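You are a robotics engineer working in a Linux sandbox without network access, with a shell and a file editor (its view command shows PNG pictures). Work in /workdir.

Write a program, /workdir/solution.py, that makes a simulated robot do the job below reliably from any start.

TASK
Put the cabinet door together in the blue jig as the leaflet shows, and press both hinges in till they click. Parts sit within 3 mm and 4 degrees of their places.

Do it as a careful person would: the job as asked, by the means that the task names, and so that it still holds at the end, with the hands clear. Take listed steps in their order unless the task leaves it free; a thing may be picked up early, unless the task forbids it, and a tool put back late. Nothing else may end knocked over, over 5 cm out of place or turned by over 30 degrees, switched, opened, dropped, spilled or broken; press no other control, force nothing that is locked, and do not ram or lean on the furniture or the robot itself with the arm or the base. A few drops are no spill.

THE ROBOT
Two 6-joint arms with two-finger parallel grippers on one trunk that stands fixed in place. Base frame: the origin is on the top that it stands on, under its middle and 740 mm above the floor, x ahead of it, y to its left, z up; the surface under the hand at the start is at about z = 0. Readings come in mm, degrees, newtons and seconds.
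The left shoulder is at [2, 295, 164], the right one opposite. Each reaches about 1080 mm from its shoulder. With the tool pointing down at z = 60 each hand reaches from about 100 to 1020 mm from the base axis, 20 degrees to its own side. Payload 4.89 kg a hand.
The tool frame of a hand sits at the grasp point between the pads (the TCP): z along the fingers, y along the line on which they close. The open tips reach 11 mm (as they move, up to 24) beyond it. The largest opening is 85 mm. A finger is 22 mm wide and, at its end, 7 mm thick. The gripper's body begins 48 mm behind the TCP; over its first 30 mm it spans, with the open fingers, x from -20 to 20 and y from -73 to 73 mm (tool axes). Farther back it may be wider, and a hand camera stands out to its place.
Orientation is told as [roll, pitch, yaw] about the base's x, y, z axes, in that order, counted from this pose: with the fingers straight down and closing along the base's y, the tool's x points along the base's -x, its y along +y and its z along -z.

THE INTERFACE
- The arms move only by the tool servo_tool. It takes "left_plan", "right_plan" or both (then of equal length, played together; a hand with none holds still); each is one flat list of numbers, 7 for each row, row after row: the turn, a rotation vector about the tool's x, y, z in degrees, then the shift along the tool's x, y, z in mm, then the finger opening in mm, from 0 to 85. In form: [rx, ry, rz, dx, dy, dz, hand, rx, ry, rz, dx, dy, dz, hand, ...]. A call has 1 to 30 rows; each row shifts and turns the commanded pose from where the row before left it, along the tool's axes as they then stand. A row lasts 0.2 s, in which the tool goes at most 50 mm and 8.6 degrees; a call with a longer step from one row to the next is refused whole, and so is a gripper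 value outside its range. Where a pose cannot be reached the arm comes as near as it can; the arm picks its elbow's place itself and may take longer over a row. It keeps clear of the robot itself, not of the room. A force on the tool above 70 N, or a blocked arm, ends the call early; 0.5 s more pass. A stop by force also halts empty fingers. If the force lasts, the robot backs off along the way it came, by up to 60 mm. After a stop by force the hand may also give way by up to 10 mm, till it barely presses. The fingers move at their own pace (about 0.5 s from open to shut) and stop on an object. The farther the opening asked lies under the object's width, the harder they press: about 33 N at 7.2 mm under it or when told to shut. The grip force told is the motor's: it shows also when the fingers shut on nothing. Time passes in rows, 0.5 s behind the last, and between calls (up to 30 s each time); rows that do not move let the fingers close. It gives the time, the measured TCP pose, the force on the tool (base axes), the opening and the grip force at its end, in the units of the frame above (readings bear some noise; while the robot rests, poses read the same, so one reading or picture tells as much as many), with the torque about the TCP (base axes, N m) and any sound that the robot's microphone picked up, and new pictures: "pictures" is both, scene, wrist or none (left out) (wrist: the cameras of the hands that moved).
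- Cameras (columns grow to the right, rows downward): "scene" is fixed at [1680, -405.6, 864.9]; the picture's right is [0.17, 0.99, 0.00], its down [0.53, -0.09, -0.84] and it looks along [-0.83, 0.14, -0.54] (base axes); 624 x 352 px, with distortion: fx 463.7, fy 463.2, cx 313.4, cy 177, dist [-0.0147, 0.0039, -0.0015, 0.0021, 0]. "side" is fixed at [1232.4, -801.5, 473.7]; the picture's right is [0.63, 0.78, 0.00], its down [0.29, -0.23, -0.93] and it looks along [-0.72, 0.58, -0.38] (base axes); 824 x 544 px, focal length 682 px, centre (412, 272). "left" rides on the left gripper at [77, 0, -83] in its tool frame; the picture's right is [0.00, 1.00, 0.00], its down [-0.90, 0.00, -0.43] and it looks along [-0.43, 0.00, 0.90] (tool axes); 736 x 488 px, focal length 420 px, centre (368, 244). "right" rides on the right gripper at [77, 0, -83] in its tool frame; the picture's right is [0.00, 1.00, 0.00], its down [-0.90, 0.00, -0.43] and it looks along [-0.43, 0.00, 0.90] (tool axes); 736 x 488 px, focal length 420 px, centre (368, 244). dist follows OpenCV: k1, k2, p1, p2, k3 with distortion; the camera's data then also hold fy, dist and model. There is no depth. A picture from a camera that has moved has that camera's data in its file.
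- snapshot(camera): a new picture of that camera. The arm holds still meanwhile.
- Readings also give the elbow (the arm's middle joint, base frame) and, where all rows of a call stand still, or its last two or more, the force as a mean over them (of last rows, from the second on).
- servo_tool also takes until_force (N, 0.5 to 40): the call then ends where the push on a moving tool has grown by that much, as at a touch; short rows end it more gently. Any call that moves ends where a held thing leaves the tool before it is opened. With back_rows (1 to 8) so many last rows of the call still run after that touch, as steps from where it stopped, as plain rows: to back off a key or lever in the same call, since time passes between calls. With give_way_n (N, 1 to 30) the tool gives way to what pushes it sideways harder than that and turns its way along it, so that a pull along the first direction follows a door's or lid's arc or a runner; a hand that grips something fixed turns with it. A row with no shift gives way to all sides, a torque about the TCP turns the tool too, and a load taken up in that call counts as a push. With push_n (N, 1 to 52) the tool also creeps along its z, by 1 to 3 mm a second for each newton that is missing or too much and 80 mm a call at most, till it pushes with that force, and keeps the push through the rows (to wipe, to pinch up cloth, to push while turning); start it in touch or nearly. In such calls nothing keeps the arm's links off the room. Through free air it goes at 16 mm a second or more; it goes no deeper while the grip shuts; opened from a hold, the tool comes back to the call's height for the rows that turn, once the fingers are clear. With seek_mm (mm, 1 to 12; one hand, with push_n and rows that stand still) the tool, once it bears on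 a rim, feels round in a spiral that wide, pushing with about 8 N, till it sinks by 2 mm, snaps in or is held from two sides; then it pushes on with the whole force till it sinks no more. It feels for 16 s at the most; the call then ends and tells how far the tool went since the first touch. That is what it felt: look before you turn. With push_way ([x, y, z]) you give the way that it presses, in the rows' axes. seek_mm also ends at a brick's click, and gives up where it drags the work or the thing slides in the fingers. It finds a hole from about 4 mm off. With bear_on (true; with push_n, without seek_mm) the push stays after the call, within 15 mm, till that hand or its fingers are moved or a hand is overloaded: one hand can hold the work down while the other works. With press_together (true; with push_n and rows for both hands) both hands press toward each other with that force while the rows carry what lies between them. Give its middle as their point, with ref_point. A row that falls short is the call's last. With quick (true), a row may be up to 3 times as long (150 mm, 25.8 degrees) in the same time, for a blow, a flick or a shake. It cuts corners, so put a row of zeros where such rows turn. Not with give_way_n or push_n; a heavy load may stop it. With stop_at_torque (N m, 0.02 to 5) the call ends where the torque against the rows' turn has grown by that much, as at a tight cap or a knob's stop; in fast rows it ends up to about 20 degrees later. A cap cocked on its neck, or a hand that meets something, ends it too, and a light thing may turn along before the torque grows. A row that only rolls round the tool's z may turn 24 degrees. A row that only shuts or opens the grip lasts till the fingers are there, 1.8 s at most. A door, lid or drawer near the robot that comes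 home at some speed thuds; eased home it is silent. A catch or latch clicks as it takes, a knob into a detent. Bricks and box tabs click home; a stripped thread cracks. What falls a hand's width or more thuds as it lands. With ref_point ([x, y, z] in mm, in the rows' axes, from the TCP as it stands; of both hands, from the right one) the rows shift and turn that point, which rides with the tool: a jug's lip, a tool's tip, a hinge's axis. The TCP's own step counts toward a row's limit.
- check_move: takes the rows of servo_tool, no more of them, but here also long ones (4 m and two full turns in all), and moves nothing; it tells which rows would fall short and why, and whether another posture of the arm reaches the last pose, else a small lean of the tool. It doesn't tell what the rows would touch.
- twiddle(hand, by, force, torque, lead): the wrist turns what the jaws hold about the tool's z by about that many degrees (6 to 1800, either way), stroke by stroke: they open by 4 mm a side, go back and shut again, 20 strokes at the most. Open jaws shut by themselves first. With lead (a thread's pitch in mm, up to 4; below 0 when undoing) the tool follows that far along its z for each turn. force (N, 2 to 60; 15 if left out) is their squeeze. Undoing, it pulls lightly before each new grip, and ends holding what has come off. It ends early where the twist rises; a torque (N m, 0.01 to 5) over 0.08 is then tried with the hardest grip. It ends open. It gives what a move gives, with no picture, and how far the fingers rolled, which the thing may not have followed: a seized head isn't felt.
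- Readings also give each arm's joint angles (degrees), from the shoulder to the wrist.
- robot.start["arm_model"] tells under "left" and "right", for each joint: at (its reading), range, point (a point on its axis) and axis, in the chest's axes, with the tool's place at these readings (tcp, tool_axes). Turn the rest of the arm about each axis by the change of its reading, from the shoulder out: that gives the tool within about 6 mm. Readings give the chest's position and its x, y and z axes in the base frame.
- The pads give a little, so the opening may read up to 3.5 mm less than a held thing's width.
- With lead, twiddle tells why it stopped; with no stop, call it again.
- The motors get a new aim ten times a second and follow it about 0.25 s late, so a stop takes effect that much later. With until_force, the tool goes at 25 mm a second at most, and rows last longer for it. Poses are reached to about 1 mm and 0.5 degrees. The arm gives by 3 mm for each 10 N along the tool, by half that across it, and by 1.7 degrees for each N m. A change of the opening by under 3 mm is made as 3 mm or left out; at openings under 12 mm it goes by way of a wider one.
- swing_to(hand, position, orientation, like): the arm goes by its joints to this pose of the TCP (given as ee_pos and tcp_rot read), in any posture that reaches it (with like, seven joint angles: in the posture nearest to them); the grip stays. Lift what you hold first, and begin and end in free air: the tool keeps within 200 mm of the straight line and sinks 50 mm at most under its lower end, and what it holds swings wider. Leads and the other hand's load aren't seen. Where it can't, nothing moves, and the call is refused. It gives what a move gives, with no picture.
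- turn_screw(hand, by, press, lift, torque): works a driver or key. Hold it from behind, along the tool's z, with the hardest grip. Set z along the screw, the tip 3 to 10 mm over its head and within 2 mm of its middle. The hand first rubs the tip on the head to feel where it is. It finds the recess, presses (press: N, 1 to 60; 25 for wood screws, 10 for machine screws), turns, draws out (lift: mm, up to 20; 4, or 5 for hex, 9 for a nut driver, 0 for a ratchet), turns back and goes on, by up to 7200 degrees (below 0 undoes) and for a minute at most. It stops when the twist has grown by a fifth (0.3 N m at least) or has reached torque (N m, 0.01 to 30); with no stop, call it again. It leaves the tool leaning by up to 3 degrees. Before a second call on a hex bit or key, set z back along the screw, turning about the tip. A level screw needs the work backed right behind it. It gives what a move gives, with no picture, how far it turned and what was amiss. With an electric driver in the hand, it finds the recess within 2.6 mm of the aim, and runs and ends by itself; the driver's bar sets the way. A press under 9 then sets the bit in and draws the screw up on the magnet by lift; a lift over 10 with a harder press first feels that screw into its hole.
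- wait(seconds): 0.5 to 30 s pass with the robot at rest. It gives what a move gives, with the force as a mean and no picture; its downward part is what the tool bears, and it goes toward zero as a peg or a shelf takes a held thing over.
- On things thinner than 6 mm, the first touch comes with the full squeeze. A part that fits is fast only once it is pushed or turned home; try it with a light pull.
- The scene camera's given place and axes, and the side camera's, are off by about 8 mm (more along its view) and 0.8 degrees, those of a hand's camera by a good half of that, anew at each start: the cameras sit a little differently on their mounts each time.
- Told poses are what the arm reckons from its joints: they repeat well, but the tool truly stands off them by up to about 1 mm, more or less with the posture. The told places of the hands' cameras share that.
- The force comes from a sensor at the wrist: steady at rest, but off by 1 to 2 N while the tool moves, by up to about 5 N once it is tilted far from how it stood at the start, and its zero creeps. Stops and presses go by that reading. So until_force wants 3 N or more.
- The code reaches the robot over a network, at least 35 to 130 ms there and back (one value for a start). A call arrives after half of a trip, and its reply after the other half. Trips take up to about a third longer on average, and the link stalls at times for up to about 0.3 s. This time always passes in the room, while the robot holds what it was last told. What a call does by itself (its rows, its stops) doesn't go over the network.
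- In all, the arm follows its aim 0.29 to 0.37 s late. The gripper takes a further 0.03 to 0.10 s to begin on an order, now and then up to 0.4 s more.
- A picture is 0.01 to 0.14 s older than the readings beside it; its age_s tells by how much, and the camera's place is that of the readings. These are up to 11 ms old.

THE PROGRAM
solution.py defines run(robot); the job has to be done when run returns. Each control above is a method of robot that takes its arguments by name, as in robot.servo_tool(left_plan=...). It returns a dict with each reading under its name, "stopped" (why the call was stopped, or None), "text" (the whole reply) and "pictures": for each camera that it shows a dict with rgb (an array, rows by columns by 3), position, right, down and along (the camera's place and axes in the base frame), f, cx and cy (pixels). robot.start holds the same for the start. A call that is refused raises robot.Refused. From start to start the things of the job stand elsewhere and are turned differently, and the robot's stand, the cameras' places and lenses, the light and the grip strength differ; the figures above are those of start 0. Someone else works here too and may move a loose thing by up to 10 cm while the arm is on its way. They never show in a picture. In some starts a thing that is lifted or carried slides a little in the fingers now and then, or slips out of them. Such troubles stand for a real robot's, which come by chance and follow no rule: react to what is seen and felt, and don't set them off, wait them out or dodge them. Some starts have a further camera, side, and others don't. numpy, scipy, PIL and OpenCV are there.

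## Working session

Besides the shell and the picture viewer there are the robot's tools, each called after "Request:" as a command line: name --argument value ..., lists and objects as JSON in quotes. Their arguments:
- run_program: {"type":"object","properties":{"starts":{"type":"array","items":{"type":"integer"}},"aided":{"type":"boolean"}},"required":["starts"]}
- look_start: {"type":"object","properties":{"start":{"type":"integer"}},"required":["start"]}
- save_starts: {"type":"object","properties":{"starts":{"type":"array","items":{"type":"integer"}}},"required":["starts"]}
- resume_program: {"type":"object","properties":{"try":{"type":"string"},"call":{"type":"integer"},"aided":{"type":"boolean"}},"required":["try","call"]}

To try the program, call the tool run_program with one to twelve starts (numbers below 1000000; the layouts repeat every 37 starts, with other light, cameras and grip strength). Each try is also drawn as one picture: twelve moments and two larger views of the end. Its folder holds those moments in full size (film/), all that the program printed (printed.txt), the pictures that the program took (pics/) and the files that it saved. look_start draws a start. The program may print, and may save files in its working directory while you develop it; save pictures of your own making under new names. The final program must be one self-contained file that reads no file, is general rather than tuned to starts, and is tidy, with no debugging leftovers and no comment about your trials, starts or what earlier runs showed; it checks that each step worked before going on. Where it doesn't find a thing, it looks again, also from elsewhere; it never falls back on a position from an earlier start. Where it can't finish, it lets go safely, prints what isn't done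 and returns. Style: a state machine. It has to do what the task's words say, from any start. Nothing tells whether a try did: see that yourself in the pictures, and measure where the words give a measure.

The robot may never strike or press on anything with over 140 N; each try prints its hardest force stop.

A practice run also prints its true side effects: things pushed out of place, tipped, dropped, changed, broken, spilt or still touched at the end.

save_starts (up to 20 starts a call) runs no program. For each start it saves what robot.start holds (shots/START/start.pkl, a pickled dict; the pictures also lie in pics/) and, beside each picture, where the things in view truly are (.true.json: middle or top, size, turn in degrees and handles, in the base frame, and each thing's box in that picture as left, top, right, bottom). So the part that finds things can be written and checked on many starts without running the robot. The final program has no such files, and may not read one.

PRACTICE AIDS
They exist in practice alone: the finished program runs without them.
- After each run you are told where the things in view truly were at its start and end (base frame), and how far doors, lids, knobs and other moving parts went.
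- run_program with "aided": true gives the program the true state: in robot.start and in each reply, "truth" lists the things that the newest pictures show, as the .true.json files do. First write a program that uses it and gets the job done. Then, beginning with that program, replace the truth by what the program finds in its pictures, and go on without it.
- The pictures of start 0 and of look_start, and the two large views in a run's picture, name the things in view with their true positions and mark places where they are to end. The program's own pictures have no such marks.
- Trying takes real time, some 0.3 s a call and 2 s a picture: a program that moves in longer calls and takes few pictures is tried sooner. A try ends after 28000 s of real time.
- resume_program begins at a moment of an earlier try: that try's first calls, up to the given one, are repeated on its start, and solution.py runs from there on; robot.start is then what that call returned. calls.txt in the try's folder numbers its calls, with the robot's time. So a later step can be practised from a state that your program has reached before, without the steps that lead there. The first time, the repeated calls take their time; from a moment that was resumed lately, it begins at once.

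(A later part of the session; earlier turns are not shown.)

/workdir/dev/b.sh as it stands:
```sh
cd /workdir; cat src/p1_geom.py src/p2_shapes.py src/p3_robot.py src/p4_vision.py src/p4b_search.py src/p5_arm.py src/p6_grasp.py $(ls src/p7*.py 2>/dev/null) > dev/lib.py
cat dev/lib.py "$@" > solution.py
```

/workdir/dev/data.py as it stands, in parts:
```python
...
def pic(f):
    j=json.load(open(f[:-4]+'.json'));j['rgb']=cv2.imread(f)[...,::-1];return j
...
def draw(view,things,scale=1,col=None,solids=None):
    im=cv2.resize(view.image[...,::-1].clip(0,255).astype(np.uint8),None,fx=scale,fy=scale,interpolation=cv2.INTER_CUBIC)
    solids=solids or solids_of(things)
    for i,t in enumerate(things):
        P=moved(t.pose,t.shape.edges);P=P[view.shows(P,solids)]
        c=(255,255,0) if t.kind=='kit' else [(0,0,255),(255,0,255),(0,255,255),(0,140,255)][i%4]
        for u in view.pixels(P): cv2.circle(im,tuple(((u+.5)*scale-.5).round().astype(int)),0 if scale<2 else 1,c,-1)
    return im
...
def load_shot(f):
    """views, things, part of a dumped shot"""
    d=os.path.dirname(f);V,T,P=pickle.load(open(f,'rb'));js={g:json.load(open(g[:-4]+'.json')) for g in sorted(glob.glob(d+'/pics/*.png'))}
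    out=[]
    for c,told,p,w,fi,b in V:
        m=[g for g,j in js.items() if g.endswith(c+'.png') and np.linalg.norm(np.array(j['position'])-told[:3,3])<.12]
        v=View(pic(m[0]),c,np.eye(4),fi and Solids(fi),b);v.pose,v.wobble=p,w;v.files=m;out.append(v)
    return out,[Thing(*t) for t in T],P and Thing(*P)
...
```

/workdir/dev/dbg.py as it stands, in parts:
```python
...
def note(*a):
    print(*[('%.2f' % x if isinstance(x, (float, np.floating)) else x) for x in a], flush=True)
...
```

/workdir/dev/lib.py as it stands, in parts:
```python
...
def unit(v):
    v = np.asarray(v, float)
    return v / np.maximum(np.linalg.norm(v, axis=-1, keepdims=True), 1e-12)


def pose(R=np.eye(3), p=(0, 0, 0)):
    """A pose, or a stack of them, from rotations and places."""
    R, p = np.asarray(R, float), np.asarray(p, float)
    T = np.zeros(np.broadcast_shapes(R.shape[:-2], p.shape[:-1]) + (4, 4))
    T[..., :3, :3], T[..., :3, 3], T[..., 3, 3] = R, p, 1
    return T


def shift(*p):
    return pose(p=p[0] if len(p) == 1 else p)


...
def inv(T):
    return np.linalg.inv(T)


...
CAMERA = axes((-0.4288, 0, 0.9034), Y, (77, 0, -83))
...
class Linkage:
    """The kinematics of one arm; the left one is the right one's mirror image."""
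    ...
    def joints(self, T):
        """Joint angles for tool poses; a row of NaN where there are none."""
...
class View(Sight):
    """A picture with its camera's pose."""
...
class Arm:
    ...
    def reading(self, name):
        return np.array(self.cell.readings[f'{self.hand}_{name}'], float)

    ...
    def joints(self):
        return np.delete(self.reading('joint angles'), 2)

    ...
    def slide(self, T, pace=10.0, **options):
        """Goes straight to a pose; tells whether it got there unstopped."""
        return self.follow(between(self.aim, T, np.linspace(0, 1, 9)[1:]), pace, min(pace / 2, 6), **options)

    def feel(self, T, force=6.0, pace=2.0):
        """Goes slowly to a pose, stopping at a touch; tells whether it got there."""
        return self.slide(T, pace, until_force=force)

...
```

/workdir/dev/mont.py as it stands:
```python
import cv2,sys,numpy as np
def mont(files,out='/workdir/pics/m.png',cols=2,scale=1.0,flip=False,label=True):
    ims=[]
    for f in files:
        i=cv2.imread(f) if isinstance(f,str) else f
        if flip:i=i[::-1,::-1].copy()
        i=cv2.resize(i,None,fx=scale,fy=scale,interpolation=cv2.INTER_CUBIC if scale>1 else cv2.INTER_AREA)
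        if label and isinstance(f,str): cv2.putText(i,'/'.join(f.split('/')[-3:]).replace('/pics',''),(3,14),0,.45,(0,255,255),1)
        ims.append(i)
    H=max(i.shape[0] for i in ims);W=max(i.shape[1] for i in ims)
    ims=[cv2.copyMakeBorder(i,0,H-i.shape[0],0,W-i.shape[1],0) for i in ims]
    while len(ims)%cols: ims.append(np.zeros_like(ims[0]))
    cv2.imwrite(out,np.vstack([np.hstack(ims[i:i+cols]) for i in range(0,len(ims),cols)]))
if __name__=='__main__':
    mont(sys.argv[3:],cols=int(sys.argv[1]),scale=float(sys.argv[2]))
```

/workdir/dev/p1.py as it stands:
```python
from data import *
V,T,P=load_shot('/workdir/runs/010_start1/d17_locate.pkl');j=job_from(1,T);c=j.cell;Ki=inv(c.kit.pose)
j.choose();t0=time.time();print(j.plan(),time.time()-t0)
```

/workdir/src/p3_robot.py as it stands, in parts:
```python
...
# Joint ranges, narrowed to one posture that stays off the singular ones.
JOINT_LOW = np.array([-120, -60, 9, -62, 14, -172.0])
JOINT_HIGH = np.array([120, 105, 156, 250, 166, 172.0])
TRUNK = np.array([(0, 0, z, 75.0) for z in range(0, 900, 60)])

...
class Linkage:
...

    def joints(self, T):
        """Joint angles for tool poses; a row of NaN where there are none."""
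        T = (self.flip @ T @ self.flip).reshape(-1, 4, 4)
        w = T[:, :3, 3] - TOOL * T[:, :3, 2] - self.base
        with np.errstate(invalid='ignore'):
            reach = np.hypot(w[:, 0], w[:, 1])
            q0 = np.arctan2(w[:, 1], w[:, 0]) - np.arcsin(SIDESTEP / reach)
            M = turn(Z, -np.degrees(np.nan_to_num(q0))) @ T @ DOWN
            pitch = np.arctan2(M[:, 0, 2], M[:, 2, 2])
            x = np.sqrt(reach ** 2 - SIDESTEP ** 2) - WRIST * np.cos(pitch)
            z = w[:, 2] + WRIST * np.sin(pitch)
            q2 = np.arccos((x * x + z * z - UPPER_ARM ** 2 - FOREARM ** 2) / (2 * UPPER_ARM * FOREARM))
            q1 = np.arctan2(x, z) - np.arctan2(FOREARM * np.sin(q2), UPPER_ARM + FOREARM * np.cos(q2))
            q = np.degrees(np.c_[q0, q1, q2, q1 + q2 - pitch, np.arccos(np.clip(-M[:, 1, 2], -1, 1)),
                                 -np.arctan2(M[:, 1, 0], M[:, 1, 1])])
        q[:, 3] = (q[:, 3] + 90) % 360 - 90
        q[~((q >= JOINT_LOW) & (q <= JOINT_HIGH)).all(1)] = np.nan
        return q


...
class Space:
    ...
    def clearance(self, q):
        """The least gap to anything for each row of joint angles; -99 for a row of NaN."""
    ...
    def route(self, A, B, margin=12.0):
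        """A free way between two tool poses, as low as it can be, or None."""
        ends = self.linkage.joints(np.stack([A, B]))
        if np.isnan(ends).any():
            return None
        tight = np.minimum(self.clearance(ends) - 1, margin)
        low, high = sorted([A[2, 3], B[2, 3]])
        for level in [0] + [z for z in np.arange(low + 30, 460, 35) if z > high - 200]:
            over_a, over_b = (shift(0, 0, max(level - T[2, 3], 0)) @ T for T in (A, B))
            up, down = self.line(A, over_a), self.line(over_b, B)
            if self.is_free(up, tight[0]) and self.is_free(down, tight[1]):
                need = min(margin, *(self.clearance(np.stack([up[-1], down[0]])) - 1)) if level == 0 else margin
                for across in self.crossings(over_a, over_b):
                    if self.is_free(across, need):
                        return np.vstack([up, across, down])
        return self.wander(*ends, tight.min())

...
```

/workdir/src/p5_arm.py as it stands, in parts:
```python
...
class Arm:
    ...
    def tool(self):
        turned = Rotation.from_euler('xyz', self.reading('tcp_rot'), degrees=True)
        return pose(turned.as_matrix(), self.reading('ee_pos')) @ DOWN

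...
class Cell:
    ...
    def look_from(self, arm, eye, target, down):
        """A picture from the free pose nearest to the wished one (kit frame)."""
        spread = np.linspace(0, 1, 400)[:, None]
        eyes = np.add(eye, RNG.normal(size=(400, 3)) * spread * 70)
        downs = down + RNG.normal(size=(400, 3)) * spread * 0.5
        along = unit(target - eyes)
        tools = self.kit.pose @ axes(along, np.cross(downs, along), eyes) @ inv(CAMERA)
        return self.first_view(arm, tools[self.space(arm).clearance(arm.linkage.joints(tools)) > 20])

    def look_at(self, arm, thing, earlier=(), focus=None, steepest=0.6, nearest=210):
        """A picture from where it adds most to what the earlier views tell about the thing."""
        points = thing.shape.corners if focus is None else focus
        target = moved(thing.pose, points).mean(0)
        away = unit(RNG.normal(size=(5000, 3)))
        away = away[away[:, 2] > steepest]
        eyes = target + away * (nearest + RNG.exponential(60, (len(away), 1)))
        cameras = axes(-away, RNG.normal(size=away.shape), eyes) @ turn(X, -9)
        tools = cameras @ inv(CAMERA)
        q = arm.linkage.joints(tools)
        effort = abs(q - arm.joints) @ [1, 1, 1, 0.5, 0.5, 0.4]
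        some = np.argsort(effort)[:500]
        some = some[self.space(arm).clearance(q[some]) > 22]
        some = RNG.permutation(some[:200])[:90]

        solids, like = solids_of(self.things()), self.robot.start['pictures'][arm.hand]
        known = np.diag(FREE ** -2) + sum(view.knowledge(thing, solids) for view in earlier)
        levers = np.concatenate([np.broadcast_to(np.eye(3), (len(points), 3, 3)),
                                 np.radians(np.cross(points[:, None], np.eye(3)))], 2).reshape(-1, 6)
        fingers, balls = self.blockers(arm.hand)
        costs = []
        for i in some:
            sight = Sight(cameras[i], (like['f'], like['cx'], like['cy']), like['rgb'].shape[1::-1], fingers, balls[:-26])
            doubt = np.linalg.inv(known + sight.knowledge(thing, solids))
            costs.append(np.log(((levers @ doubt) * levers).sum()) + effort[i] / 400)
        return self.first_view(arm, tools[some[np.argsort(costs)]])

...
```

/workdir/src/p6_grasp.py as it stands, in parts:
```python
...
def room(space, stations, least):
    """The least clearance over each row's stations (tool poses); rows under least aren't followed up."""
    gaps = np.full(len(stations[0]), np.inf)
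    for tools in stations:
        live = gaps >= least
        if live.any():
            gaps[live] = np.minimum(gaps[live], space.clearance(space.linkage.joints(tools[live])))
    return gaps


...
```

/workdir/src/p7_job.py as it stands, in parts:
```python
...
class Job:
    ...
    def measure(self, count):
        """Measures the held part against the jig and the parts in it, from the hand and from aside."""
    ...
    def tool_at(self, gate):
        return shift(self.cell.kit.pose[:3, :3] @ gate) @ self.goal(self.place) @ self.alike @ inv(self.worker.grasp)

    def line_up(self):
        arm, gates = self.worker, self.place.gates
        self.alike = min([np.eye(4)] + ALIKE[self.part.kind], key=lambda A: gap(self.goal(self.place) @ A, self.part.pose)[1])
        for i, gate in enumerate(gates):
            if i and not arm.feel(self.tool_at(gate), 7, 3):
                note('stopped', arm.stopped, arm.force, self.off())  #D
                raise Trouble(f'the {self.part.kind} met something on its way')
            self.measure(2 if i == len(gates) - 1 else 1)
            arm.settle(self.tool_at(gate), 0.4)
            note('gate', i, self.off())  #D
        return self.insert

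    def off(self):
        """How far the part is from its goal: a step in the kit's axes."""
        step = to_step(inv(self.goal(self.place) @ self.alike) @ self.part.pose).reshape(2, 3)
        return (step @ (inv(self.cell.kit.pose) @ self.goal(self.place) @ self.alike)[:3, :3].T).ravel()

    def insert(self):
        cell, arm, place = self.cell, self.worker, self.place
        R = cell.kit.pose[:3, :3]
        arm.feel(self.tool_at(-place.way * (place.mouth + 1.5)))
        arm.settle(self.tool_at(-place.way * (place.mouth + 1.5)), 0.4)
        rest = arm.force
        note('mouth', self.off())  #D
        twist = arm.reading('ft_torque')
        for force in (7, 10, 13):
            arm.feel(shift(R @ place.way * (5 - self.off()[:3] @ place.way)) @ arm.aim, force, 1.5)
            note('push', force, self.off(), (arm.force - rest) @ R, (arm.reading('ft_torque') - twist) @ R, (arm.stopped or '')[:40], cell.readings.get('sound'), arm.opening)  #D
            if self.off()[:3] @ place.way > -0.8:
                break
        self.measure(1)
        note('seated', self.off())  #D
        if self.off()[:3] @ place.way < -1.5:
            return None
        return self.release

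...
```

Request:
run_program --starts '[1]'

```text
start 1: the program crashed; ended at 31 s after 15 calls; force stops 0; side effects: none; picture: runs/011_start1/film.png
truly, at the start (base frame, mm): plain stile middle [575.0, -146.0, 41.0], turned 135.0 degrees; tenoned rail middle [781.0, -418.0, 22.0], turned 23.0 degrees; tenoned rail middle [670.0, -366.0, 22.0], turned 139.0 degrees; door panel middle [297.0, -7.0, 74.0], turned 135.0 degrees; bored stile middle [622.0, -99.0, 41.0], turned -45.0 degrees; press-in hinge middle [404.0, 7.0, 29.0], turned 120.0 degrees; press-in hinge middle [421.0, 148.0, 22.0], turned -53.0 degrees; door leaflet middle [514.0, -565.0, 133.0], turned 129.0 degrees; door jig middle [484.0, -237.0, 119.0], turned 135.0 degrees; door kit board middle [534.0, -187.0, 17.0], turned 135.0 degrees
truly, at the end (base frame, mm): plain stile middle [575.0, -146.0, 41.0], turned 135.0 degrees; tenoned rail middle [781.0, -418.0, 22.0], turned 23.0 degrees; tenoned rail middle [670.0, -366.0, 22.0], turned 139.0 degrees; door panel middle [297.0, -7.0, 74.0], turned 135.0 degrees; bored stile middle [622.0, -99.0, 41.0], turned -45.0 degrees; press-in hinge middle [404.0, 7.0, 29.0], turned 120.0 degrees; press-in hinge middle [421.0, 148.0, 22.0], turned -53.0 degrees; door jig middle [484.0, -237.0, 119.0], turned 135.0 degrees; door kit board middle [534.0, -187.0, 17.0], turned 135.0 degrees
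STATE survey 0.00
kit [ 532.73 -187.67    0.2     0.     -0.03  134.93] 0.86 [array([-1.13, -2.02,  0.05, -0.18, -0.12, -0.21]), array([ 3.55,  1.93, -3.17,  0.18, -0.09, -0.07])]
bores -18.78
bores -79.28
bores 64.52
bores -35.13
kit [ 532.74 -187.63    0.12    0.01   -0.05  134.92] 0.91 [array([-1.32, -2.13,  0.14, -0.21, -0.11, -0.2 ]), array([ 3.66,  1.83, -3.05,  0.17, -0.1 , -0.08])]
   panel [295.2  40.1  74.1] x [-1.  0. -0.] up [-0. -0.  1.] sup 0.95 813 cover 0.96
   plain stile [ -0.2 -58.   40.2] x [ 1.  0. -0.] up [-0.    0.01  1.  ] sup 0.95 1090 cover 0.99
   bored stile [   0.1 -124.6   40.5] x [1. 0. 0.] up [0. 0. 1.] sup 0.94 857 cover 0
   rail [-223.    30.1   23.2] x [-1.   -0.07 -0.02] up [-0.02  1.    0.  ] sup 0.94 438 cover 1.00
   rail [-338.   -11.2   22.5] x [ 0.37  0.93 -0.  ] up [-0. -1.  0.] sup 0.92 580 cover 1.00
   hinge [235.2 -23.4  25.1] x [-0.26 -0.96  0.08] up [0.08 0.02 1.  ] sup 0.87 1315 cover 0.98
   hinge [ 313.7 -179.1   14.7] x [0.14 0.97 0.2 ] up [0.2  0.03 0.98] sup 0.89 1248 cover 0.95
STATE choose 31.30
choose plain stile [0.] [ 0.  40.  52.5]
STATE locate 31.30
Traceback (most recent call last):
  File "solution.py", line 1614, in run
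    Job(robot).run()
    ~~~~~~~~~~~~~~^^
  File "solution.py", line 1329, in run
    state = state()
  File "solution.py", line 1447, in locate
    views.append(cell.look_at(self.worker, part, views))
                 ~~~~~~~~~~~~^^^^^^^^^^^^^^^^^^^^^^^^^^
  File "solution.py", line 1110, in look_at
    known = np.diag(FREE ** -2) + sum(view.knowledge(thing, solids) for view in earlier)
                                  ~~~^^^^^^^^^^^^^^^^^^^^^^^^^^^^^^^^^^^^^^^^^^^^^^^^^^^
  File "solution.py", line 1110, in <genexpr>
    known = np.diag(FREE ** -2) + sum(view.knowledge(thing, solids) for view in earlier)
                                      ^^^^^^^^^^^^^^
AttributeError: 'NoneType' object has no attribute 'knowledge'
```

```bash
cd /workdir; cut -c1-100 runs/011_start1/calls.txt; ls runs/011_start1/pics; head -22 runs/010_start1/calls.txt | cut -c1-100; diff runs/010_start1/solution.py runs/011_start1/solution.py | grep -n 'park'
```

```text
1 6.8 s servo_tool
2 6.9 s snapshot
3 11.5 s servo_tool
4 11.6 s snapshot
5 14.4 s servo_tool
6 16.1 s servo_tool
7 16.2 s snapshot
8 19.2 s servo_tool
9 20.9 s servo_tool
10 21.0 s snapshot
11 24.9 s servo_tool
12 28.3 s servo_tool
13 28.5 s snapshot
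14 31.3 s servo_tool
15 31.4 s snapshot
000_left.json
000_left.png
000_right.json
000_right.png
000_scene.json
000_scene.png
000_side.json
000_side.png
003_left.json
003_left.png
005_left.json
005_left.png
009_left.json
009_left.png
013_left.json
013_left.png
017_right.json
017_right.png
019_right.json
019_right.png
1 6.5 s servo_tool
2 6.6 s snapshot
3 11.1 s servo_tool
4 12.8 s servo_tool
5 12.9 s snapshot
6 15.7 s servo_tool
7 15.8 s snapshot
8 18.7 s servo_tool
9 20.6 s servo_tool
10 22.3 s servo_tool
11 22.4 s snapshot
12 26.2 s servo_tool
13 29.6 s servo_tool
14 29.7 s snapshot
15 32.6 s servo_tool
16 32.7 s snapshot
17 37.1 s servo_tool
18 37.2 s snapshot
19 43.1 s servo_tool
20 43.2 s snapshot
21 76.4 s servo_tool
22 76.5 s snapshot
233:<         cell.park(self.watcher)
339:>         self.cell.park(self.watcher)
```

View /workdir/runs/011_start1/film.png

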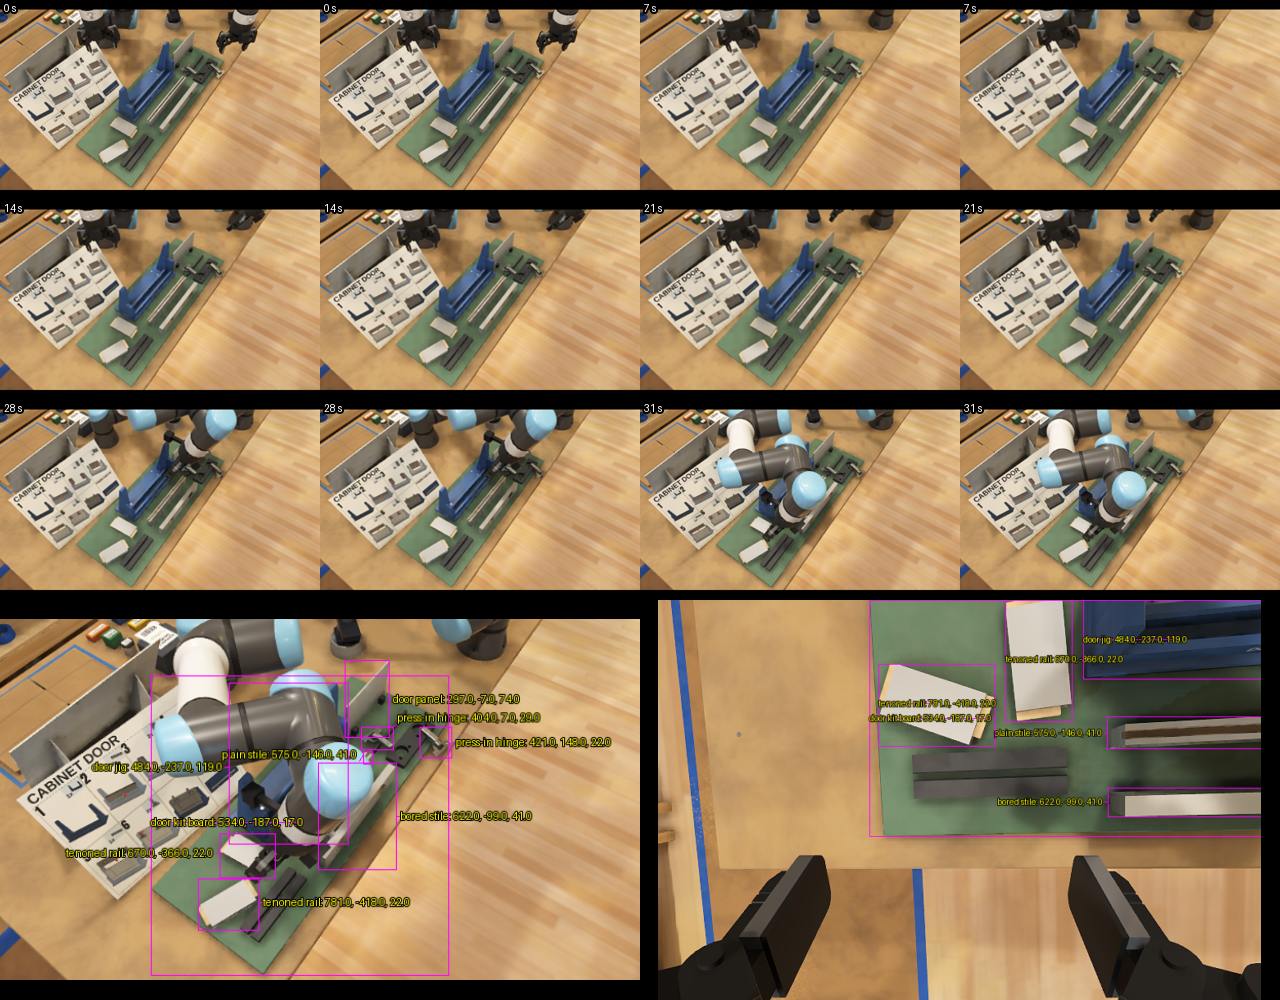

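```bash
cd /workdir/dev; cat > p2.py <<'E'
from data import *
p=pic('/workdir/runs/011_start1/pics/019_right.png');v=View(p,'right');L=Linkage('right',pickle.load(open('/workdir/shots/1/start.pkl','rb')))
print(L.joints(v.told@inv(CAMERA)));S.JOINT_LOW-=20;S.JOINT_HIGH+=20;print(L.joints(v.told@inv(CAMERA)))
E
python p2.py; python - <<'E'
import pickle;s=pickle.load(open('/workdir/shots/1/start.pkl','rb'));print(s['arm_model']['right']['range'])
E
```

```text
[[nan nan nan nan nan nan]]
[[  4.92  57.52   8.99  54.53 108.02 -34.38]]
[[-170.0, 170.0], [-95.0, 112.0], [0.0, 0.0], [2.0, 164.0], [-66.0, 273.0], [-170.0, 170.0], [-175.0, 175.0]]
```

```bash
cd /workdir; python - <<'E'
s=open('src/p3_robot.py').read()
s=s.replace("JOINT_LOW = np.array([-120, -60, 9, -62, 14, -172.0])\nJOINT_HIGH = np.array([120, 105, 156, 250, 166, 172.0])\n",
"JOINT_LOW = np.array([-120, -60, 6, -64, 12, -173.0])\nJOINT_HIGH = np.array([120, 108, 160, 254, 168, 173.0])\nJOINT_SPARE = np.array([4, 4, 8, 4, 4, 5.0])    # what a pose to work in keeps from their ends\n")
s=s.replace('''    def joints(self, T):
        """Joint angles for tool poses; a row of NaN where there are none."""''','''    def joints(self, T, spare=0):
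        """Joint angles for tool poses; a row of NaN where there are none."""''')
s=s.replace("((q >= JOINT_LOW) & (q <= JOINT_HIGH))","((q >= JOINT_LOW + spare) & (q <= JOINT_HIGH - spare))")
s=s.replace('''        ends = self.linkage.joints(np.stack([A, B]))
        if np.isnan(ends).any():
            return None
        tight''','''        A = self.linkage.tool(self.linkage.joints(A, -JOINT_SPARE).clip(JOINT_LOW + 0.1, JOINT_HIGH - 0.1))[0]
        ends = self.linkage.joints(np.stack([A, B]))
        if np.isnan(ends).any():
            return None
        tight''')
s=s.replace("        A = self.linkage.tool(self.linkage.joints(A, -JOINT_SPARE).clip(JOINT_LOW + 0.1, JOINT_HIGH - 0.1))[0]\n        ends = self.linkage.joints(np.stack([A, B]))\n        if np.isnan(ends).any():\n            return None\n",
"        ends = self.linkage.joints(np.stack([A, B]), -JOINT_SPARE / 2).clip(JOINT_LOW + 0.1, JOINT_HIGH - 0.1)\n        if np.isnan(ends).any():\n            return None\n        A, B = self.linkage.tool(ends)\n")
open('src/p3_robot.py','w').write(s)
s=open('src/p5_arm.py').read()
s=s.replace("clearance(arm.linkage.joints(tools))","clearance(arm.linkage.joints(tools, JOINT_SPARE))").replace("q = arm.linkage.joints(tools)\n","q = arm.linkage.joints(tools, JOINT_SPARE)\n")
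open('src/p5_arm.py','w').write(s)
s=open('src/p6_grasp.py').read()
s=s.replace("space.linkage.joints(tools[live])","space.linkage.joints(tools[live], JOINT_SPARE)")
open('src/p6_grasp.py','w').write(s)
E
sh dev/b.sh dev/dbg.py; cd dev; python p1.py
```

```text
choose rail [0.] [-121.6   40.   134. ]
plan line_up 2.48 81.00 [  0.    13.32 -31.04] [ 0.   -0.97  0.26] [ 0.   -0.26 -0.97] [ -0.   39.6 134.  180.   -0.   -0. ]
<bound method Job.take of <lib.Job object at 0x7f99aad146e0>> 4.758601427078247
```

Request:
run_program --starts '[1]'

```text
start 1: the program ran to its end; ended at 139 s after 46 calls; force stops 0; side effects: door stile is still touched; picture: runs/012_start1/film.png
truly, at the start (base frame, mm): plain stile middle [575.0, -146.0, 41.0], turned 135.0 degrees; tenoned rail middle [781.0, -418.0, 22.0], turned 23.0 degrees; tenoned rail middle [670.0, -366.0, 22.0], turned 139.0 degrees; door panel middle [297.0, -7.0, 74.0], turned 135.0 degrees; bored stile middle [622.0, -99.0, 41.0], turned -45.0 degrees; press-in hinge middle [404.0, 7.0, 29.0], turned 120.0 degrees; press-in hinge middle [421.0, 148.0, 22.0], turned -53.0 degrees; door leaflet middle [514.0, -565.0, 133.0], turned 129.0 degrees; door jig middle [484.0, -237.0, 119.0], turned 135.0 degrees; door kit board middle [534.0, -187.0, 17.0], turned 135.0 degrees
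truly, at the end (base frame, mm): plain stile middle [507.0, -214.0, 135.0], turned 135.0 degrees; tenoned rail middle [781.0, -418.0, 22.0], turned 23.0 degrees; tenoned rail middle [670.0, -366.0, 22.0], turned 139.0 degrees; door panel middle [297.0, -7.0, 74.0], turned 135.0 degrees; bored stile middle [622.0, -99.0, 41.0], turned -45.0 degrees; press-in hinge middle [404.0, 7.0, 29.0], turned 120.0 degrees; press-in hinge middle [421.0, 148.0, 22.0], turned -53.0 degrees; door jig middle [484.0, -237.0, 119.0], turned 135.0 degrees; door kit board middle [534.0, -187.0, 17.0], turned 135.0 degrees; door leaflet middle [514.0, -565.0, 133.0], turned 129.0 degrees
STATE survey 0.00
kit [ 532.98 -186.95    0.04    0.03   -0.03  135.05] 0.87 [array([-0.5 , -1.81,  0.2 , -0.18, -0.15, -0.33]), array([ 4.1 ,  2.55, -2.99,  0.15, -0.08, -0.2 ])]
bores -2.22
bores -98.39
bores 60.67
bores -64.64
kit [ 533.02 -186.91   -0.15    0.05   -0.05  135.04] 0.90 [array([-0.9 , -1.93,  0.43, -0.21, -0.12, -0.31]), array([ 4.02,  2.57, -2.72,  0.15, -0.07, -0.19])]
   panel [295.2  40.2  73.9] x [-1. -0. -0.] up [-0. -0.  1.] sup 0.97 888 cover 0.96
   plain stile [ -0.1 -58.   40.3] x [ 1.  0. -0.] up [-0.  0.  1.] sup 0.96 1377 cover 0.99
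   bored stile [  -0.1 -124.5   40.8] x [ 1.  0. -0.] up [-0.  0.  1.] sup 0.95 1089 cover 0
   rail [-223.    30.    23.6] x [-1.   -0.07 -0.04] up [-0.04  1.    0.  ] sup 0.87 904 cover 1.00
   rail [-337.9  -11.1   22.7] x [ 0.37  0.93 -0.01] up [-0.01  1.   -0.  ] sup 0.91 1062 cover 1.00
   hinge [235.1 -23.5  25.1] x [-0.26 -0.96  0.08] up [0.08 0.02 1.  ] sup 0.86 1512 cover 0.98
   hinge [ 313.6 -179.2   14.7] x [0.14 0.97 0.2 ] up [0.2  0.03 0.98] sup 0.90 1249 cover 0.96
STATE choose 40.60
choose plain stile [0.] [ 0.  40.  52.5]
STATE locate 40.60
   plain stile [  0.2 -58.1  40.7] x [ 1. -0.  0.] up [0. 0. 1.] sup 0.84 753 cover 0.97
STATE plan 84.80
plan line_up 4.30 43.00 [-0.    0.   29.79] [ 0.  0. -1.] [-1.  0. -0.] [ 0.  40.  52.5 -0.  -0.  -0. ]
STATE take 84.80
still 0.99 218.67 1.00 [ 0.   -0.04  1.06 -0.28 -0.09  0.05]
still 0.91 158.33 1.00 [0.   0.2  0.66 0.06 0.03 0.01]
gripped 18.70 [0.  0.1 0.2] [ 0.    0.84  0.24  0.26 -0.14  0.  ]
lifted 18.70 [ 0.2  0.3 -2.3]
STATE carry 114.60
STATE line_up 117.60
measured [-0.21  1.02 -0.14 -0.41 -0.06 -0.1 ] sup 0.94 397.68 [array([ 0.61,  0.01, -0.25, -0.  ,  0.09,  0.06]), array([ 0.23,  0.09, -0.18, -0.01,  0.06,  0.01])]
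gate 0 [ -0.25 -24.   127.76  -0.03  -0.07  -0.04]
measured [ 0.52  0.18 -0.32  0.04 -0.03  0.  ] sup 0.96 455.41 [array([ 0.58, -0.24,  0.02,  0.01,  0.05,  0.03]), array([ 0.25,  0.08, -0.17, -0.01,  0.05,  0.01])]
gate 1 [  0.05  -3.09 106.85   0.01  -0.1   -0.04]
stopped stopped in row 11 (right hand): the force on the tool changed by as much as was asked; the commanded pose now lies on the row's line, as far along as the tool got [ 0.1  0.5 -2.2] [ 0.51 -2.09 82.25  0.01 -0.2  -0.04]
the plain stile met something on its way
STATE recover 138.50
```

```bash
cd /workdir; python - <<'E'
s=open('src/p7_job.py').read()
s=s.replace('''            if i and not arm.feel(self.tool_at(gate), 7, 3):
                note('stopped', arm.stopped, arm.force, self.off())  #D
''','''            if i and not self.lead(self.tool_at(gate)):
''')
s=s.replace('''    def line_up(self):''','''    def lead(self, target, beyond=0.0, way=None):
        """Leads the held part to a tool pose, yielding sideways to what guides it; tells whether it got there."""
        arm = self.worker
        way = unit(target[:3, 3] - arm.tool[:3, 3]) if way is None else way
        rest, force, left = arm.force, 7.0, (target - arm.tool)[:3, 3] @ way
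        twist, R = arm.reading('ft_torque'), self.cell.kit.pose[:3, :3]  #D
        while force < 15:
            free = arm.feel(shift(way * beyond) @ target, force, 2)
            left, before = (target - arm.tool)[:3, 3] @ way, left
            note('lead', force, left, self.off(), (arm.force - rest) @ R, (arm.reading('ft_torque') - twist) @ R, (arm.stopped or '')[:18], self.cell.readings.get('sound'), arm.opening)  #D
            if left < 0.8 or free and not beyond:
                return True
            force += 3.5 * (before - left < 1.5)
            aside = (arm.tool - arm.aim)[:3, 3] + (arm.force - rest) / 7
            aside = shift(np.clip(aside - way * (aside @ way), -1, 1))
            target = aside @ target
            arm.slide(aside @ arm.aim)
        return False

    def line_up(self):''')
a=s.index("        rest = arm.force\n        note('mouth'");b=s.index("        self.measure(1)\n        note('seated'")
s=s[:a]+"        note('mouth', self.off())  #D\n        self.lead(self.tool_at(np.zeros(3)), 4, R @ place.way)\n"+s[b:]
open('src/p7_job.py','w').write(s)
E
sh dev/b.sh dev/dbg.py
```

```text
(no output)
```

Request:
run_program --starts '[1]'

```text
start 1: the program ran to its end; ended at 637 s after 260 calls; force stops 0; side effects: door panel is still touched; picture: runs/013_start1/film.png
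truly, at the start (base frame, mm): plain stile middle [575.0, -146.0, 41.0], turned 135.0 degrees; tenoned rail middle [781.0, -418.0, 22.0], turned 23.0 degrees; tenoned rail middle [670.0, -366.0, 22.0], turned 139.0 degrees; door panel middle [297.0, -7.0, 74.0], turned 135.0 degrees; bored stile middle [622.0, -99.0, 41.0], turned -45.0 degrees; press-in hinge middle [404.0, 7.0, 29.0], turned 120.0 degrees; press-in hinge middle [421.0, 148.0, 22.0], turned -53.0 degrees; door leaflet middle [514.0, -565.0, 133.0], turned 129.0 degrees; door jig middle [484.0, -237.0, 119.0], turned 135.0 degrees; door kit board middle [534.0, -187.0, 17.0], turned 135.0 degrees
truly, at the end (base frame, mm): plain stile middle [506.0, -216.0, 53.0], turned 135.0 degrees; tenoned rail middle [418.0, -130.0, 135.0], turned -46.0 degrees; tenoned rail middle [589.0, -288.0, 135.0], turned 135.0 degrees; door panel middle [512.0, -216.0, 195.0], turned -49.0 degrees; bored stile middle [622.0, -99.0, 41.0], turned -45.0 degrees; press-in hinge middle [404.0, 6.0, 29.0], turned 120.0 degrees; press-in hinge middle [421.0, 148.0, 22.0], turned -53.0 degrees; door jig middle [484.0, -237.0, 119.0], turned 135.0 degrees; door kit board middle [534.0, -187.0, 17.0], turned 135.0 degrees; door leaflet middle [514.0, -565.0, 133.0], turned 129.0 degrees
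.  ] stopped in row 8 ( None 18.70
measured [-0.2  -0.07  0.19 -0.05  0.1  -0.03] sup 0.84 330.75 [array([-0.08, -0.05, -0.07,  0.01,  0.01, -0.  ]), array([-0.27, -0.05, -0.19,  0.  , -0.02, -0.01])]
seated [ 0.21 -0.66  0.88  0.32 -0.23  0.29]
STATE release 507.40
released [ 0.28 -0.25  0.84  0.18 -0.16  0.28] 0.82
STATE choose 520.10
choose panel [0.] [  0.  40. 133.]
STATE locate 520.10
   panel [294.9  39.6  73.6] x [-1.    0.   -0.01] up [-0.01  0.    1.  ] sup 0.72 301 cover 0.96
STATE plan 533.70
plan line_up 4.57 29.60 [-0.   0.  24.4] [ 0.  0. -1.] [-1.  0. -0.] [  0.1   39.63 133.    -0.    -0.    -0.16]
STATE take 533.70
still 0.69 105.19 0.96 [ 0.01  0.04 -0.61  0.12 -0.17  0.1 ]
still 0.27 47.00 0.91 [-0.    0.04 -1.46 -0.1  -0.41  0.2 ]
gripped 5.90 [ 0.2 -0.5  0.7] [ 0.28 -0.52 -0.51  0.07  0.04  0.09]
lifted 5.90 [ 0.2  0.3 -1. ]
STATE carry 557.90
STATE line_up 570.40
measured [-1.7   0.67 -1.28 -0.64  4.47  0.24] sup 0.54 226.38 [array([ 0.4 ,  0.46, -0.12, -0.05,  0.03,  0.05]), array([-0.22,  0.09, -0.07, -0.01,  0.01,  0.  ])]
gate 0 [  0.3  -22.18 150.06   0.04  -0.03   0.18]
lead 7.00 -0.01 [  0.08   0.35 129.37  -0.06  -0.03   0.17] [ 0.21 -0.07  0.2 ] [ 0.04  0.04 -0.03]  None 5.90
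measured [ 0.35 -0.19 -0.36  0.3   0.   -0.03] sup 0.42 378.98 [array([ 0.34,  0.34, -0.32, -0.06,  0.05,  0.06]), array([ 0.17,  0.65,  0.27, -0.06,  0.01,  0.03]), array([ 0.05, -0.06, -0.02,  0.01,  0.04,  0.01])]
gate 1 [ -0.74  -0.05 129.9   -0.16  -0.33   0.12]
STATE insert 597.00
mouth [  0.14   0.63 125.19  -0.05   0.37   0.13]
lead 7.00 79.70 [-1.3   0.19 79.68 -0.15  0.97  0.12] [1.56 0.56 3.3 ] [-0.05  0.33  0.  ] stopped in row 5 ( None 5.90
lead 7.00 79.10 [-1.96  0.71 79.08 -0.25  1.47  0.12] [1.49 0.35 3.1 ] [-0.07  0.34  0.02] stopped in row 5 ( None 5.90
lead 10.50 76.80 [-3.17  0.25 76.77 -0.34  2.88  0.01] [0.92 0.21 2.  ] [0.   0.23 0.  ] stopped in row 6 ( None 5.90
lead 10.50 75.00 [-3.63 -0.41 74.98 -0.53  3.88 -0.09] [0.71 0.56 3.8 ] [-0.04  0.27 -0.02] stopped in row 5 ( None 5.90
lead 10.50 73.60 [-4.71 -1.06 73.59 -0.42  4.68 -0.28] [ 0.43 -0.    2.4 ] [ 0.06  0.11 -0.02] stopped in row 5 ( None 5.90
lead 14.00 73.10 [-6.66 -1.97 73.11 -0.41  5.38 -0.38] [0.57 0.7  4.  ] [-0.01  0.33 -0.01] stopped in row 7 ( None 5.90
measured [ 1.61 -0.22 -0.03  0.1  -1.19  0.25] sup 0.30 181.38 [array([ 0.29,  0.4 , -0.03, -0.02,  0.03,  0.01]), array([ 0.14,  0.08, -0.14, -0.01,  0.02,  0.  ])]
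seated [-6.43 -2.99 72.82 -0.31  4.18 -0.51]
```

```bash
cd /workdir; cut -c1-170 runs/013_start1/printed.txt | sed -n '22,95p' | grep -v '^still' | sed 's/\[array.*//'; ls runs/013_start1/*.jpg | tail -8
```

```text
gripped 18.70 [0.1 0.  1.6] [ 0.83  0.43 -0.01 -0.22  0.05 -0.01]
lifted 18.70 [ 0.2  0.  -2.4]
STATE carry 116.40
STATE line_up 119.30
measured [-0.82  1.01  1.08  0.29  0.02 -0.04] sup 0.93 404.74 
gate 0 [  0.15 -24.17 128.12  -0.1    0.01   0.02]
lead 7.00 0.45 [ -0.04  -3.65 107.03  -0.1    0.11   0.02] [ 0.07 -0.35 -0.  ] [ 0.06 -0.01 -0.  ]  None 18.70
measured [ 0.16  0.19 -0.21  0.   -0.03  0.01] sup 0.94 425.79 
gate 1 [  0.26  -3.46 107.42  -0.1    0.08   0.03]
lead 7.00 1.60 [ 0.35  0.12 34.63 -0.1   0.08  0.03] [-0.42  0.28  0.4 ] [-0.03 -0.06  0.02]  None 18.70
measured [-0.04 -0.13 -0.02 -0.1  -0.01 -0.04] sup 0.91 729.79 
gate 2 [ 0.3   0.19 32.51  0.2   0.37 -0.01]
STATE insert 163.80
mouth [-0.12  0.45 29.41 -0.   -0.33 -0.01]
lead 7.00 0.51 [-0.26 -0.12  0.51  0.1  -0.23 -0.01] [0.71 0.42 0.4 ] [0.07 0.08 0.04] stopped in row 17  None 18.70
measured [-0.04  0.15 -0.65 -0.13 -0.01  0.02] sup 0.84 392.08 
seated [-0.29  0.03 -0.13 -0.03 -0.24  0.01]
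STATE release 175.70
released [-0.33 -0.21 -0.09 -0.21  0.02  0.04] 0.90
STATE choose 188.10
choose rail [-1.7  -2.53 -3.25 -0.82] [121.6  40.  134. ]
STATE locate 188.10
   rail [-338.3  -11.1   21.9] x [ 0.37  0.93 -0.01] up [-0.01  1.    0.01] sup 0.83 842 cover 1.00
STATE plan 206.00
plan line_up 3.80 81.00 [  0.    11.98 -10.  ] [ 0. -1.  0.] [ 0. -0. -1.] [121.6   39.87 134.   180.    -0.    -0.  ]
STATE take 206.00
gripped 56.90 [0.5 0.1 3.3] [ 0.05 -0.06 -1.05 -0.14 -0.11  0.35]
lifted 56.90 [ 0.9  0.4 -0.7]
STATE carry 227.30
STATE line_up 240.20
measured [ 0.65 -0.39 -1.    0.41 -0.09  0.47] sup 0.84 543.44 
gate 0 [-30.03 -10.51  40.36   0.07   0.16   0.05]
lead 7.00 -0.02 [-1.83 -0.11 12.74  0.07  0.15  0.05] [-0.5  -0.21 -0.2 ] [ 0.01 -0.03 -0.08]  None 56.90
measured [ 0.33 -0.01  0.09 -0.02  0.    0.05] sup 0.90 643.96 
gate 1 [-1.38 -0.11 12.43 -0.1  -0.56  0.01]
STATE insert 270.60
mouth [ 0.2  -0.08 10.45  0.04  0.14  0.  ]
lead 7.00 -0.06 [ 0.03  0.15 -0.02  0.14 -0.13  0.  ] [-0.28 -0.28  1.1 ] [ 0.04 -0.02 -0.  ] stopped in row 8 ( None 56.90
measured [-0.09 -0.06 -0.42  0.13 -0.03  0.03] sup 0.85 467.91 
seated [-0.06  0.05  0.4   0.27 -0.1  -0.03]
STATE release 283.30
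released [-0.15  0.27  0.54  0.32 -0.1  -0.04] 0.82
STATE choose 299.30
choose rail [0.] [-121.6   40.   134. ]
STATE locate 299.30
   rail [-223.3   30.    21.5] x [-1.   -0.07 -0.01] up [-0.01  1.    0.  ] sup 0.75 700 cover 1.00
STATE plan 310.00
plan line_up 2.38 81.00 [  0.    18.82 -31.04] [ 0.   -0.97  0.26] [ 0.   -0.26 -0.97] [ -0.    39.85 134.   180.    -0.    -0.  ]
STATE take 310.00
gripped 57.30 [ 0.5  0.6 -0.8] [ 0.48 -0.56 -0.27 -0.21  0.01  0.06]
lifted 57.30 [ 0.5  0.3 -1.1]
STATE carry 335.00
STATE line_up 348.70
measured [ 0.82 -0.26  0.38  0.3   0.6   0.68] sup 0.74 606.04 
gate 0 [ 0.07 -9.71 40.26  0.23  0.03  0.04]
lead 7.00 0.11 [-0.79 -1.29 12.63 -0.18 -0.25  0.08] [0.07 0.21 0.4 ] [-0.06 -0.02  0.03]  None 57.30
measured [-0.13  0.29 -0.74 -0.03  0.02  0.12] sup 0.82 821.31 
gate 1 [-0.32  0.7  12.97  0.1   0.01  0.02]
STATE insert 387.20
mouth [ 0.39 -0.3  10.34 -0.31 -0.3  -0.14]
lead 7.00 0.74 [ 0.51  0.26  0.68 -0.21 -0.19 -0.05] [-0.21  0.21  2.2 ] [ 0.04 -0.01  0.01] stopped in row 8 ( None 57.30
measured [-0.01  0.35  0.18  0.02  0.01 -0.01] sup 0.75 467.61 
seated [ 0.5   0.05  0.5  -0.19 -0.2  -0.04]
STATE release 406.10
released [ 0.58 -0.33  0.49  0.06 -0.13 -0.06] 0.85
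STATE locate 416.80
   rail [  0.7  38.8 134.3] x [ 1. -0.  0.] up [0. 0. 1.] sup 0.77 787 cover 0.98
STATE plan 428.30
runs/013_start1/d29_measure.jpg
runs/013_start1/d30_released.jpg
runs/013_start1/d31_locate.jpg
runs/013_start1/d32_still.jpg
runs/013_start1/d33_still.jpg
runs/013_start1/d34_measure.jpg
runs/013_start1/d35_measure.jpg
runs/013_start1/d36_measure.jpg
```

```bash
cd /workdir; python dev/mont.py 1 0.85 runs/013_start1/d34_measure.jpg runs/013_start1/d35_measure.jpg runs/013_start1/d36_measure.jpg
```

```text
(no output)
```

View /workdir/pics/m.png

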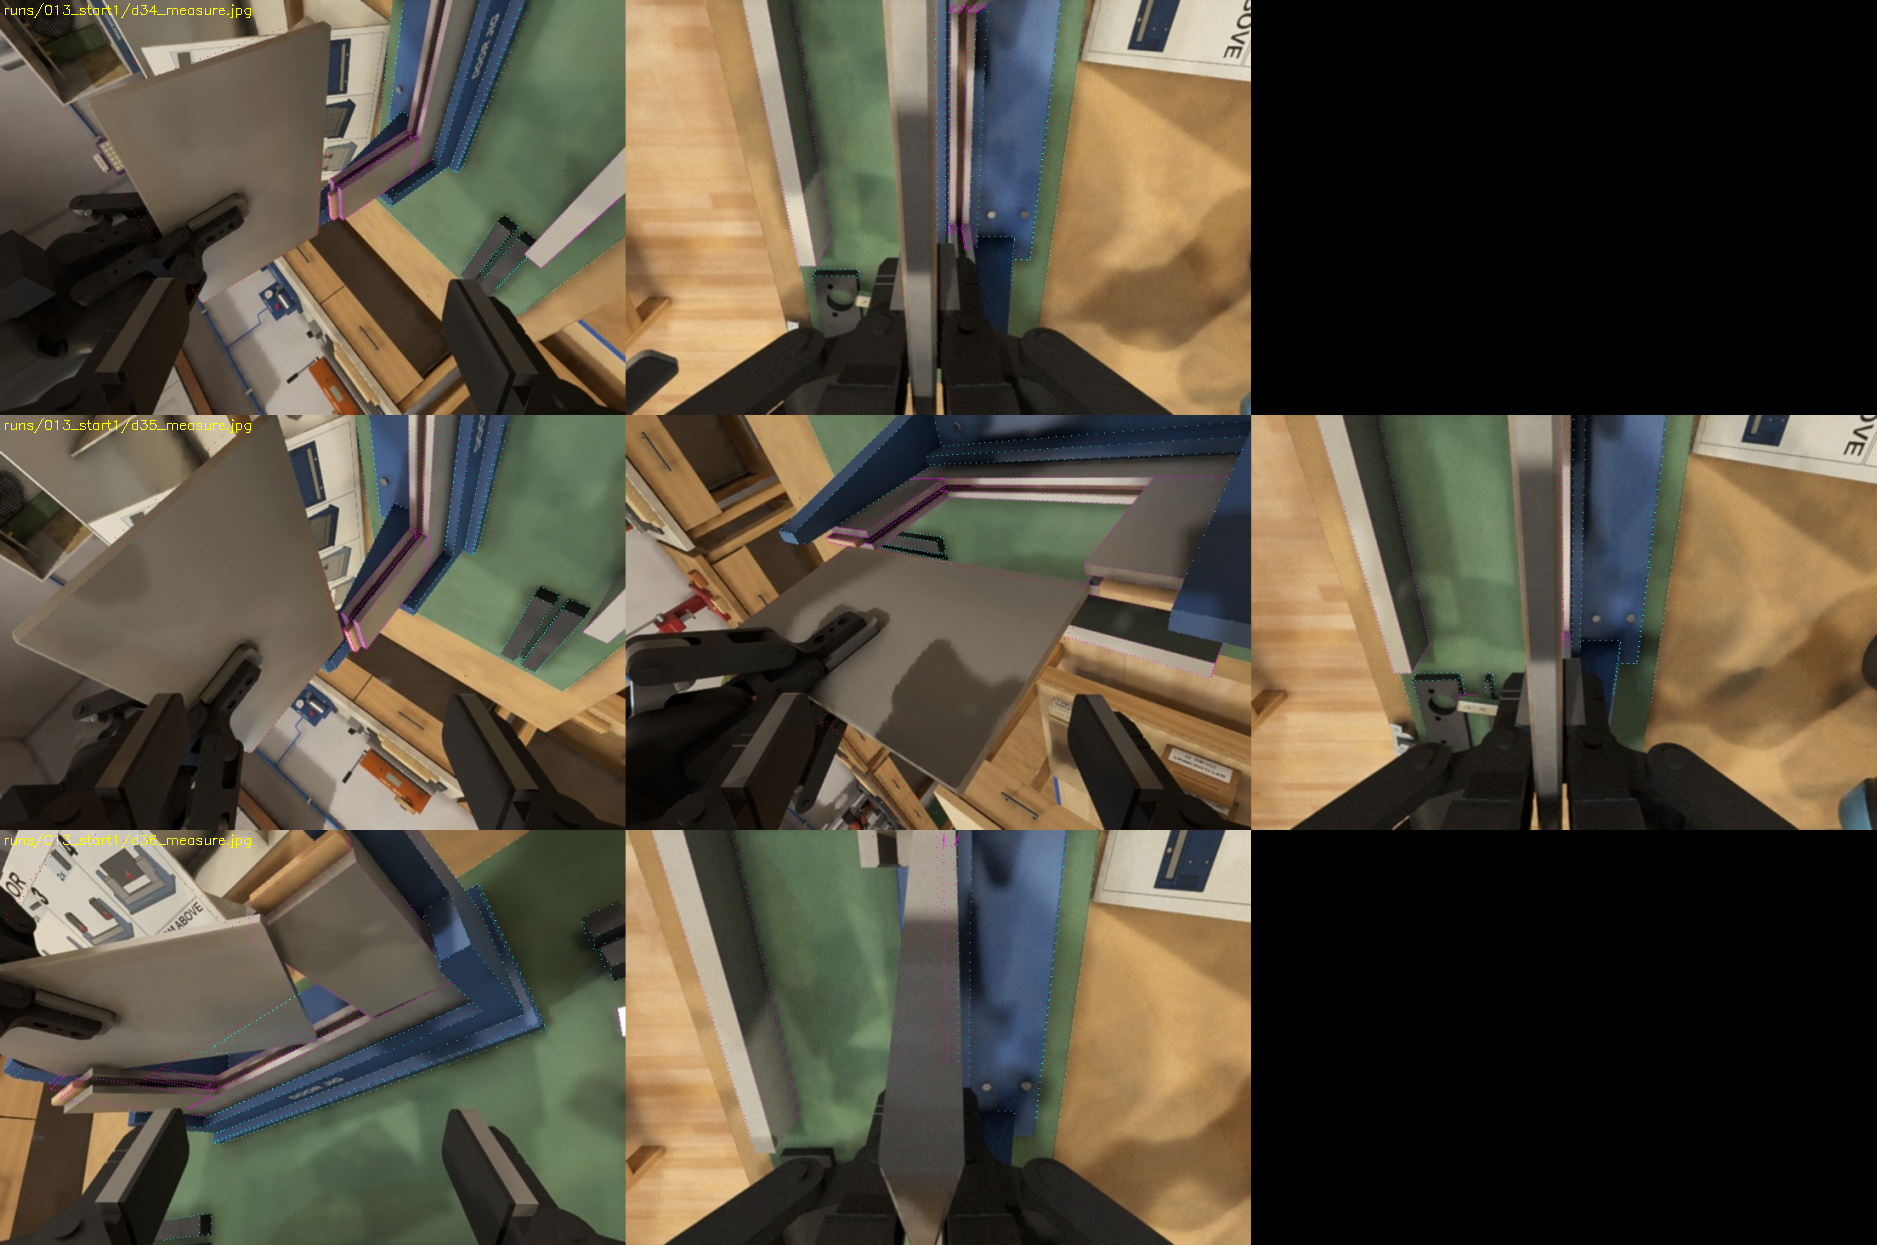

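```bash
cd /workdir/dev; cat > p2.py <<'E'
from data import *
ims=[]
for n in (34,35):
    V,T,P=load_shot(f'/workdir/runs/013_start1/d{n}_measure.pkl')
    T=[t for t in T if t.kind!='panel']
    for v in V[:-1]: ims.append(draw(v,[P]+T,1.3))
V,T,P=load_shot(f'/workdir/runs/013_start1/d31_locate.pkl');T=[t for t in T if t.kind!='panel']
ims.append(draw(V[0],[P]+T,1.3))
mont(ims,cols=2)
E
python p2.py
```

```text
(no output)
```

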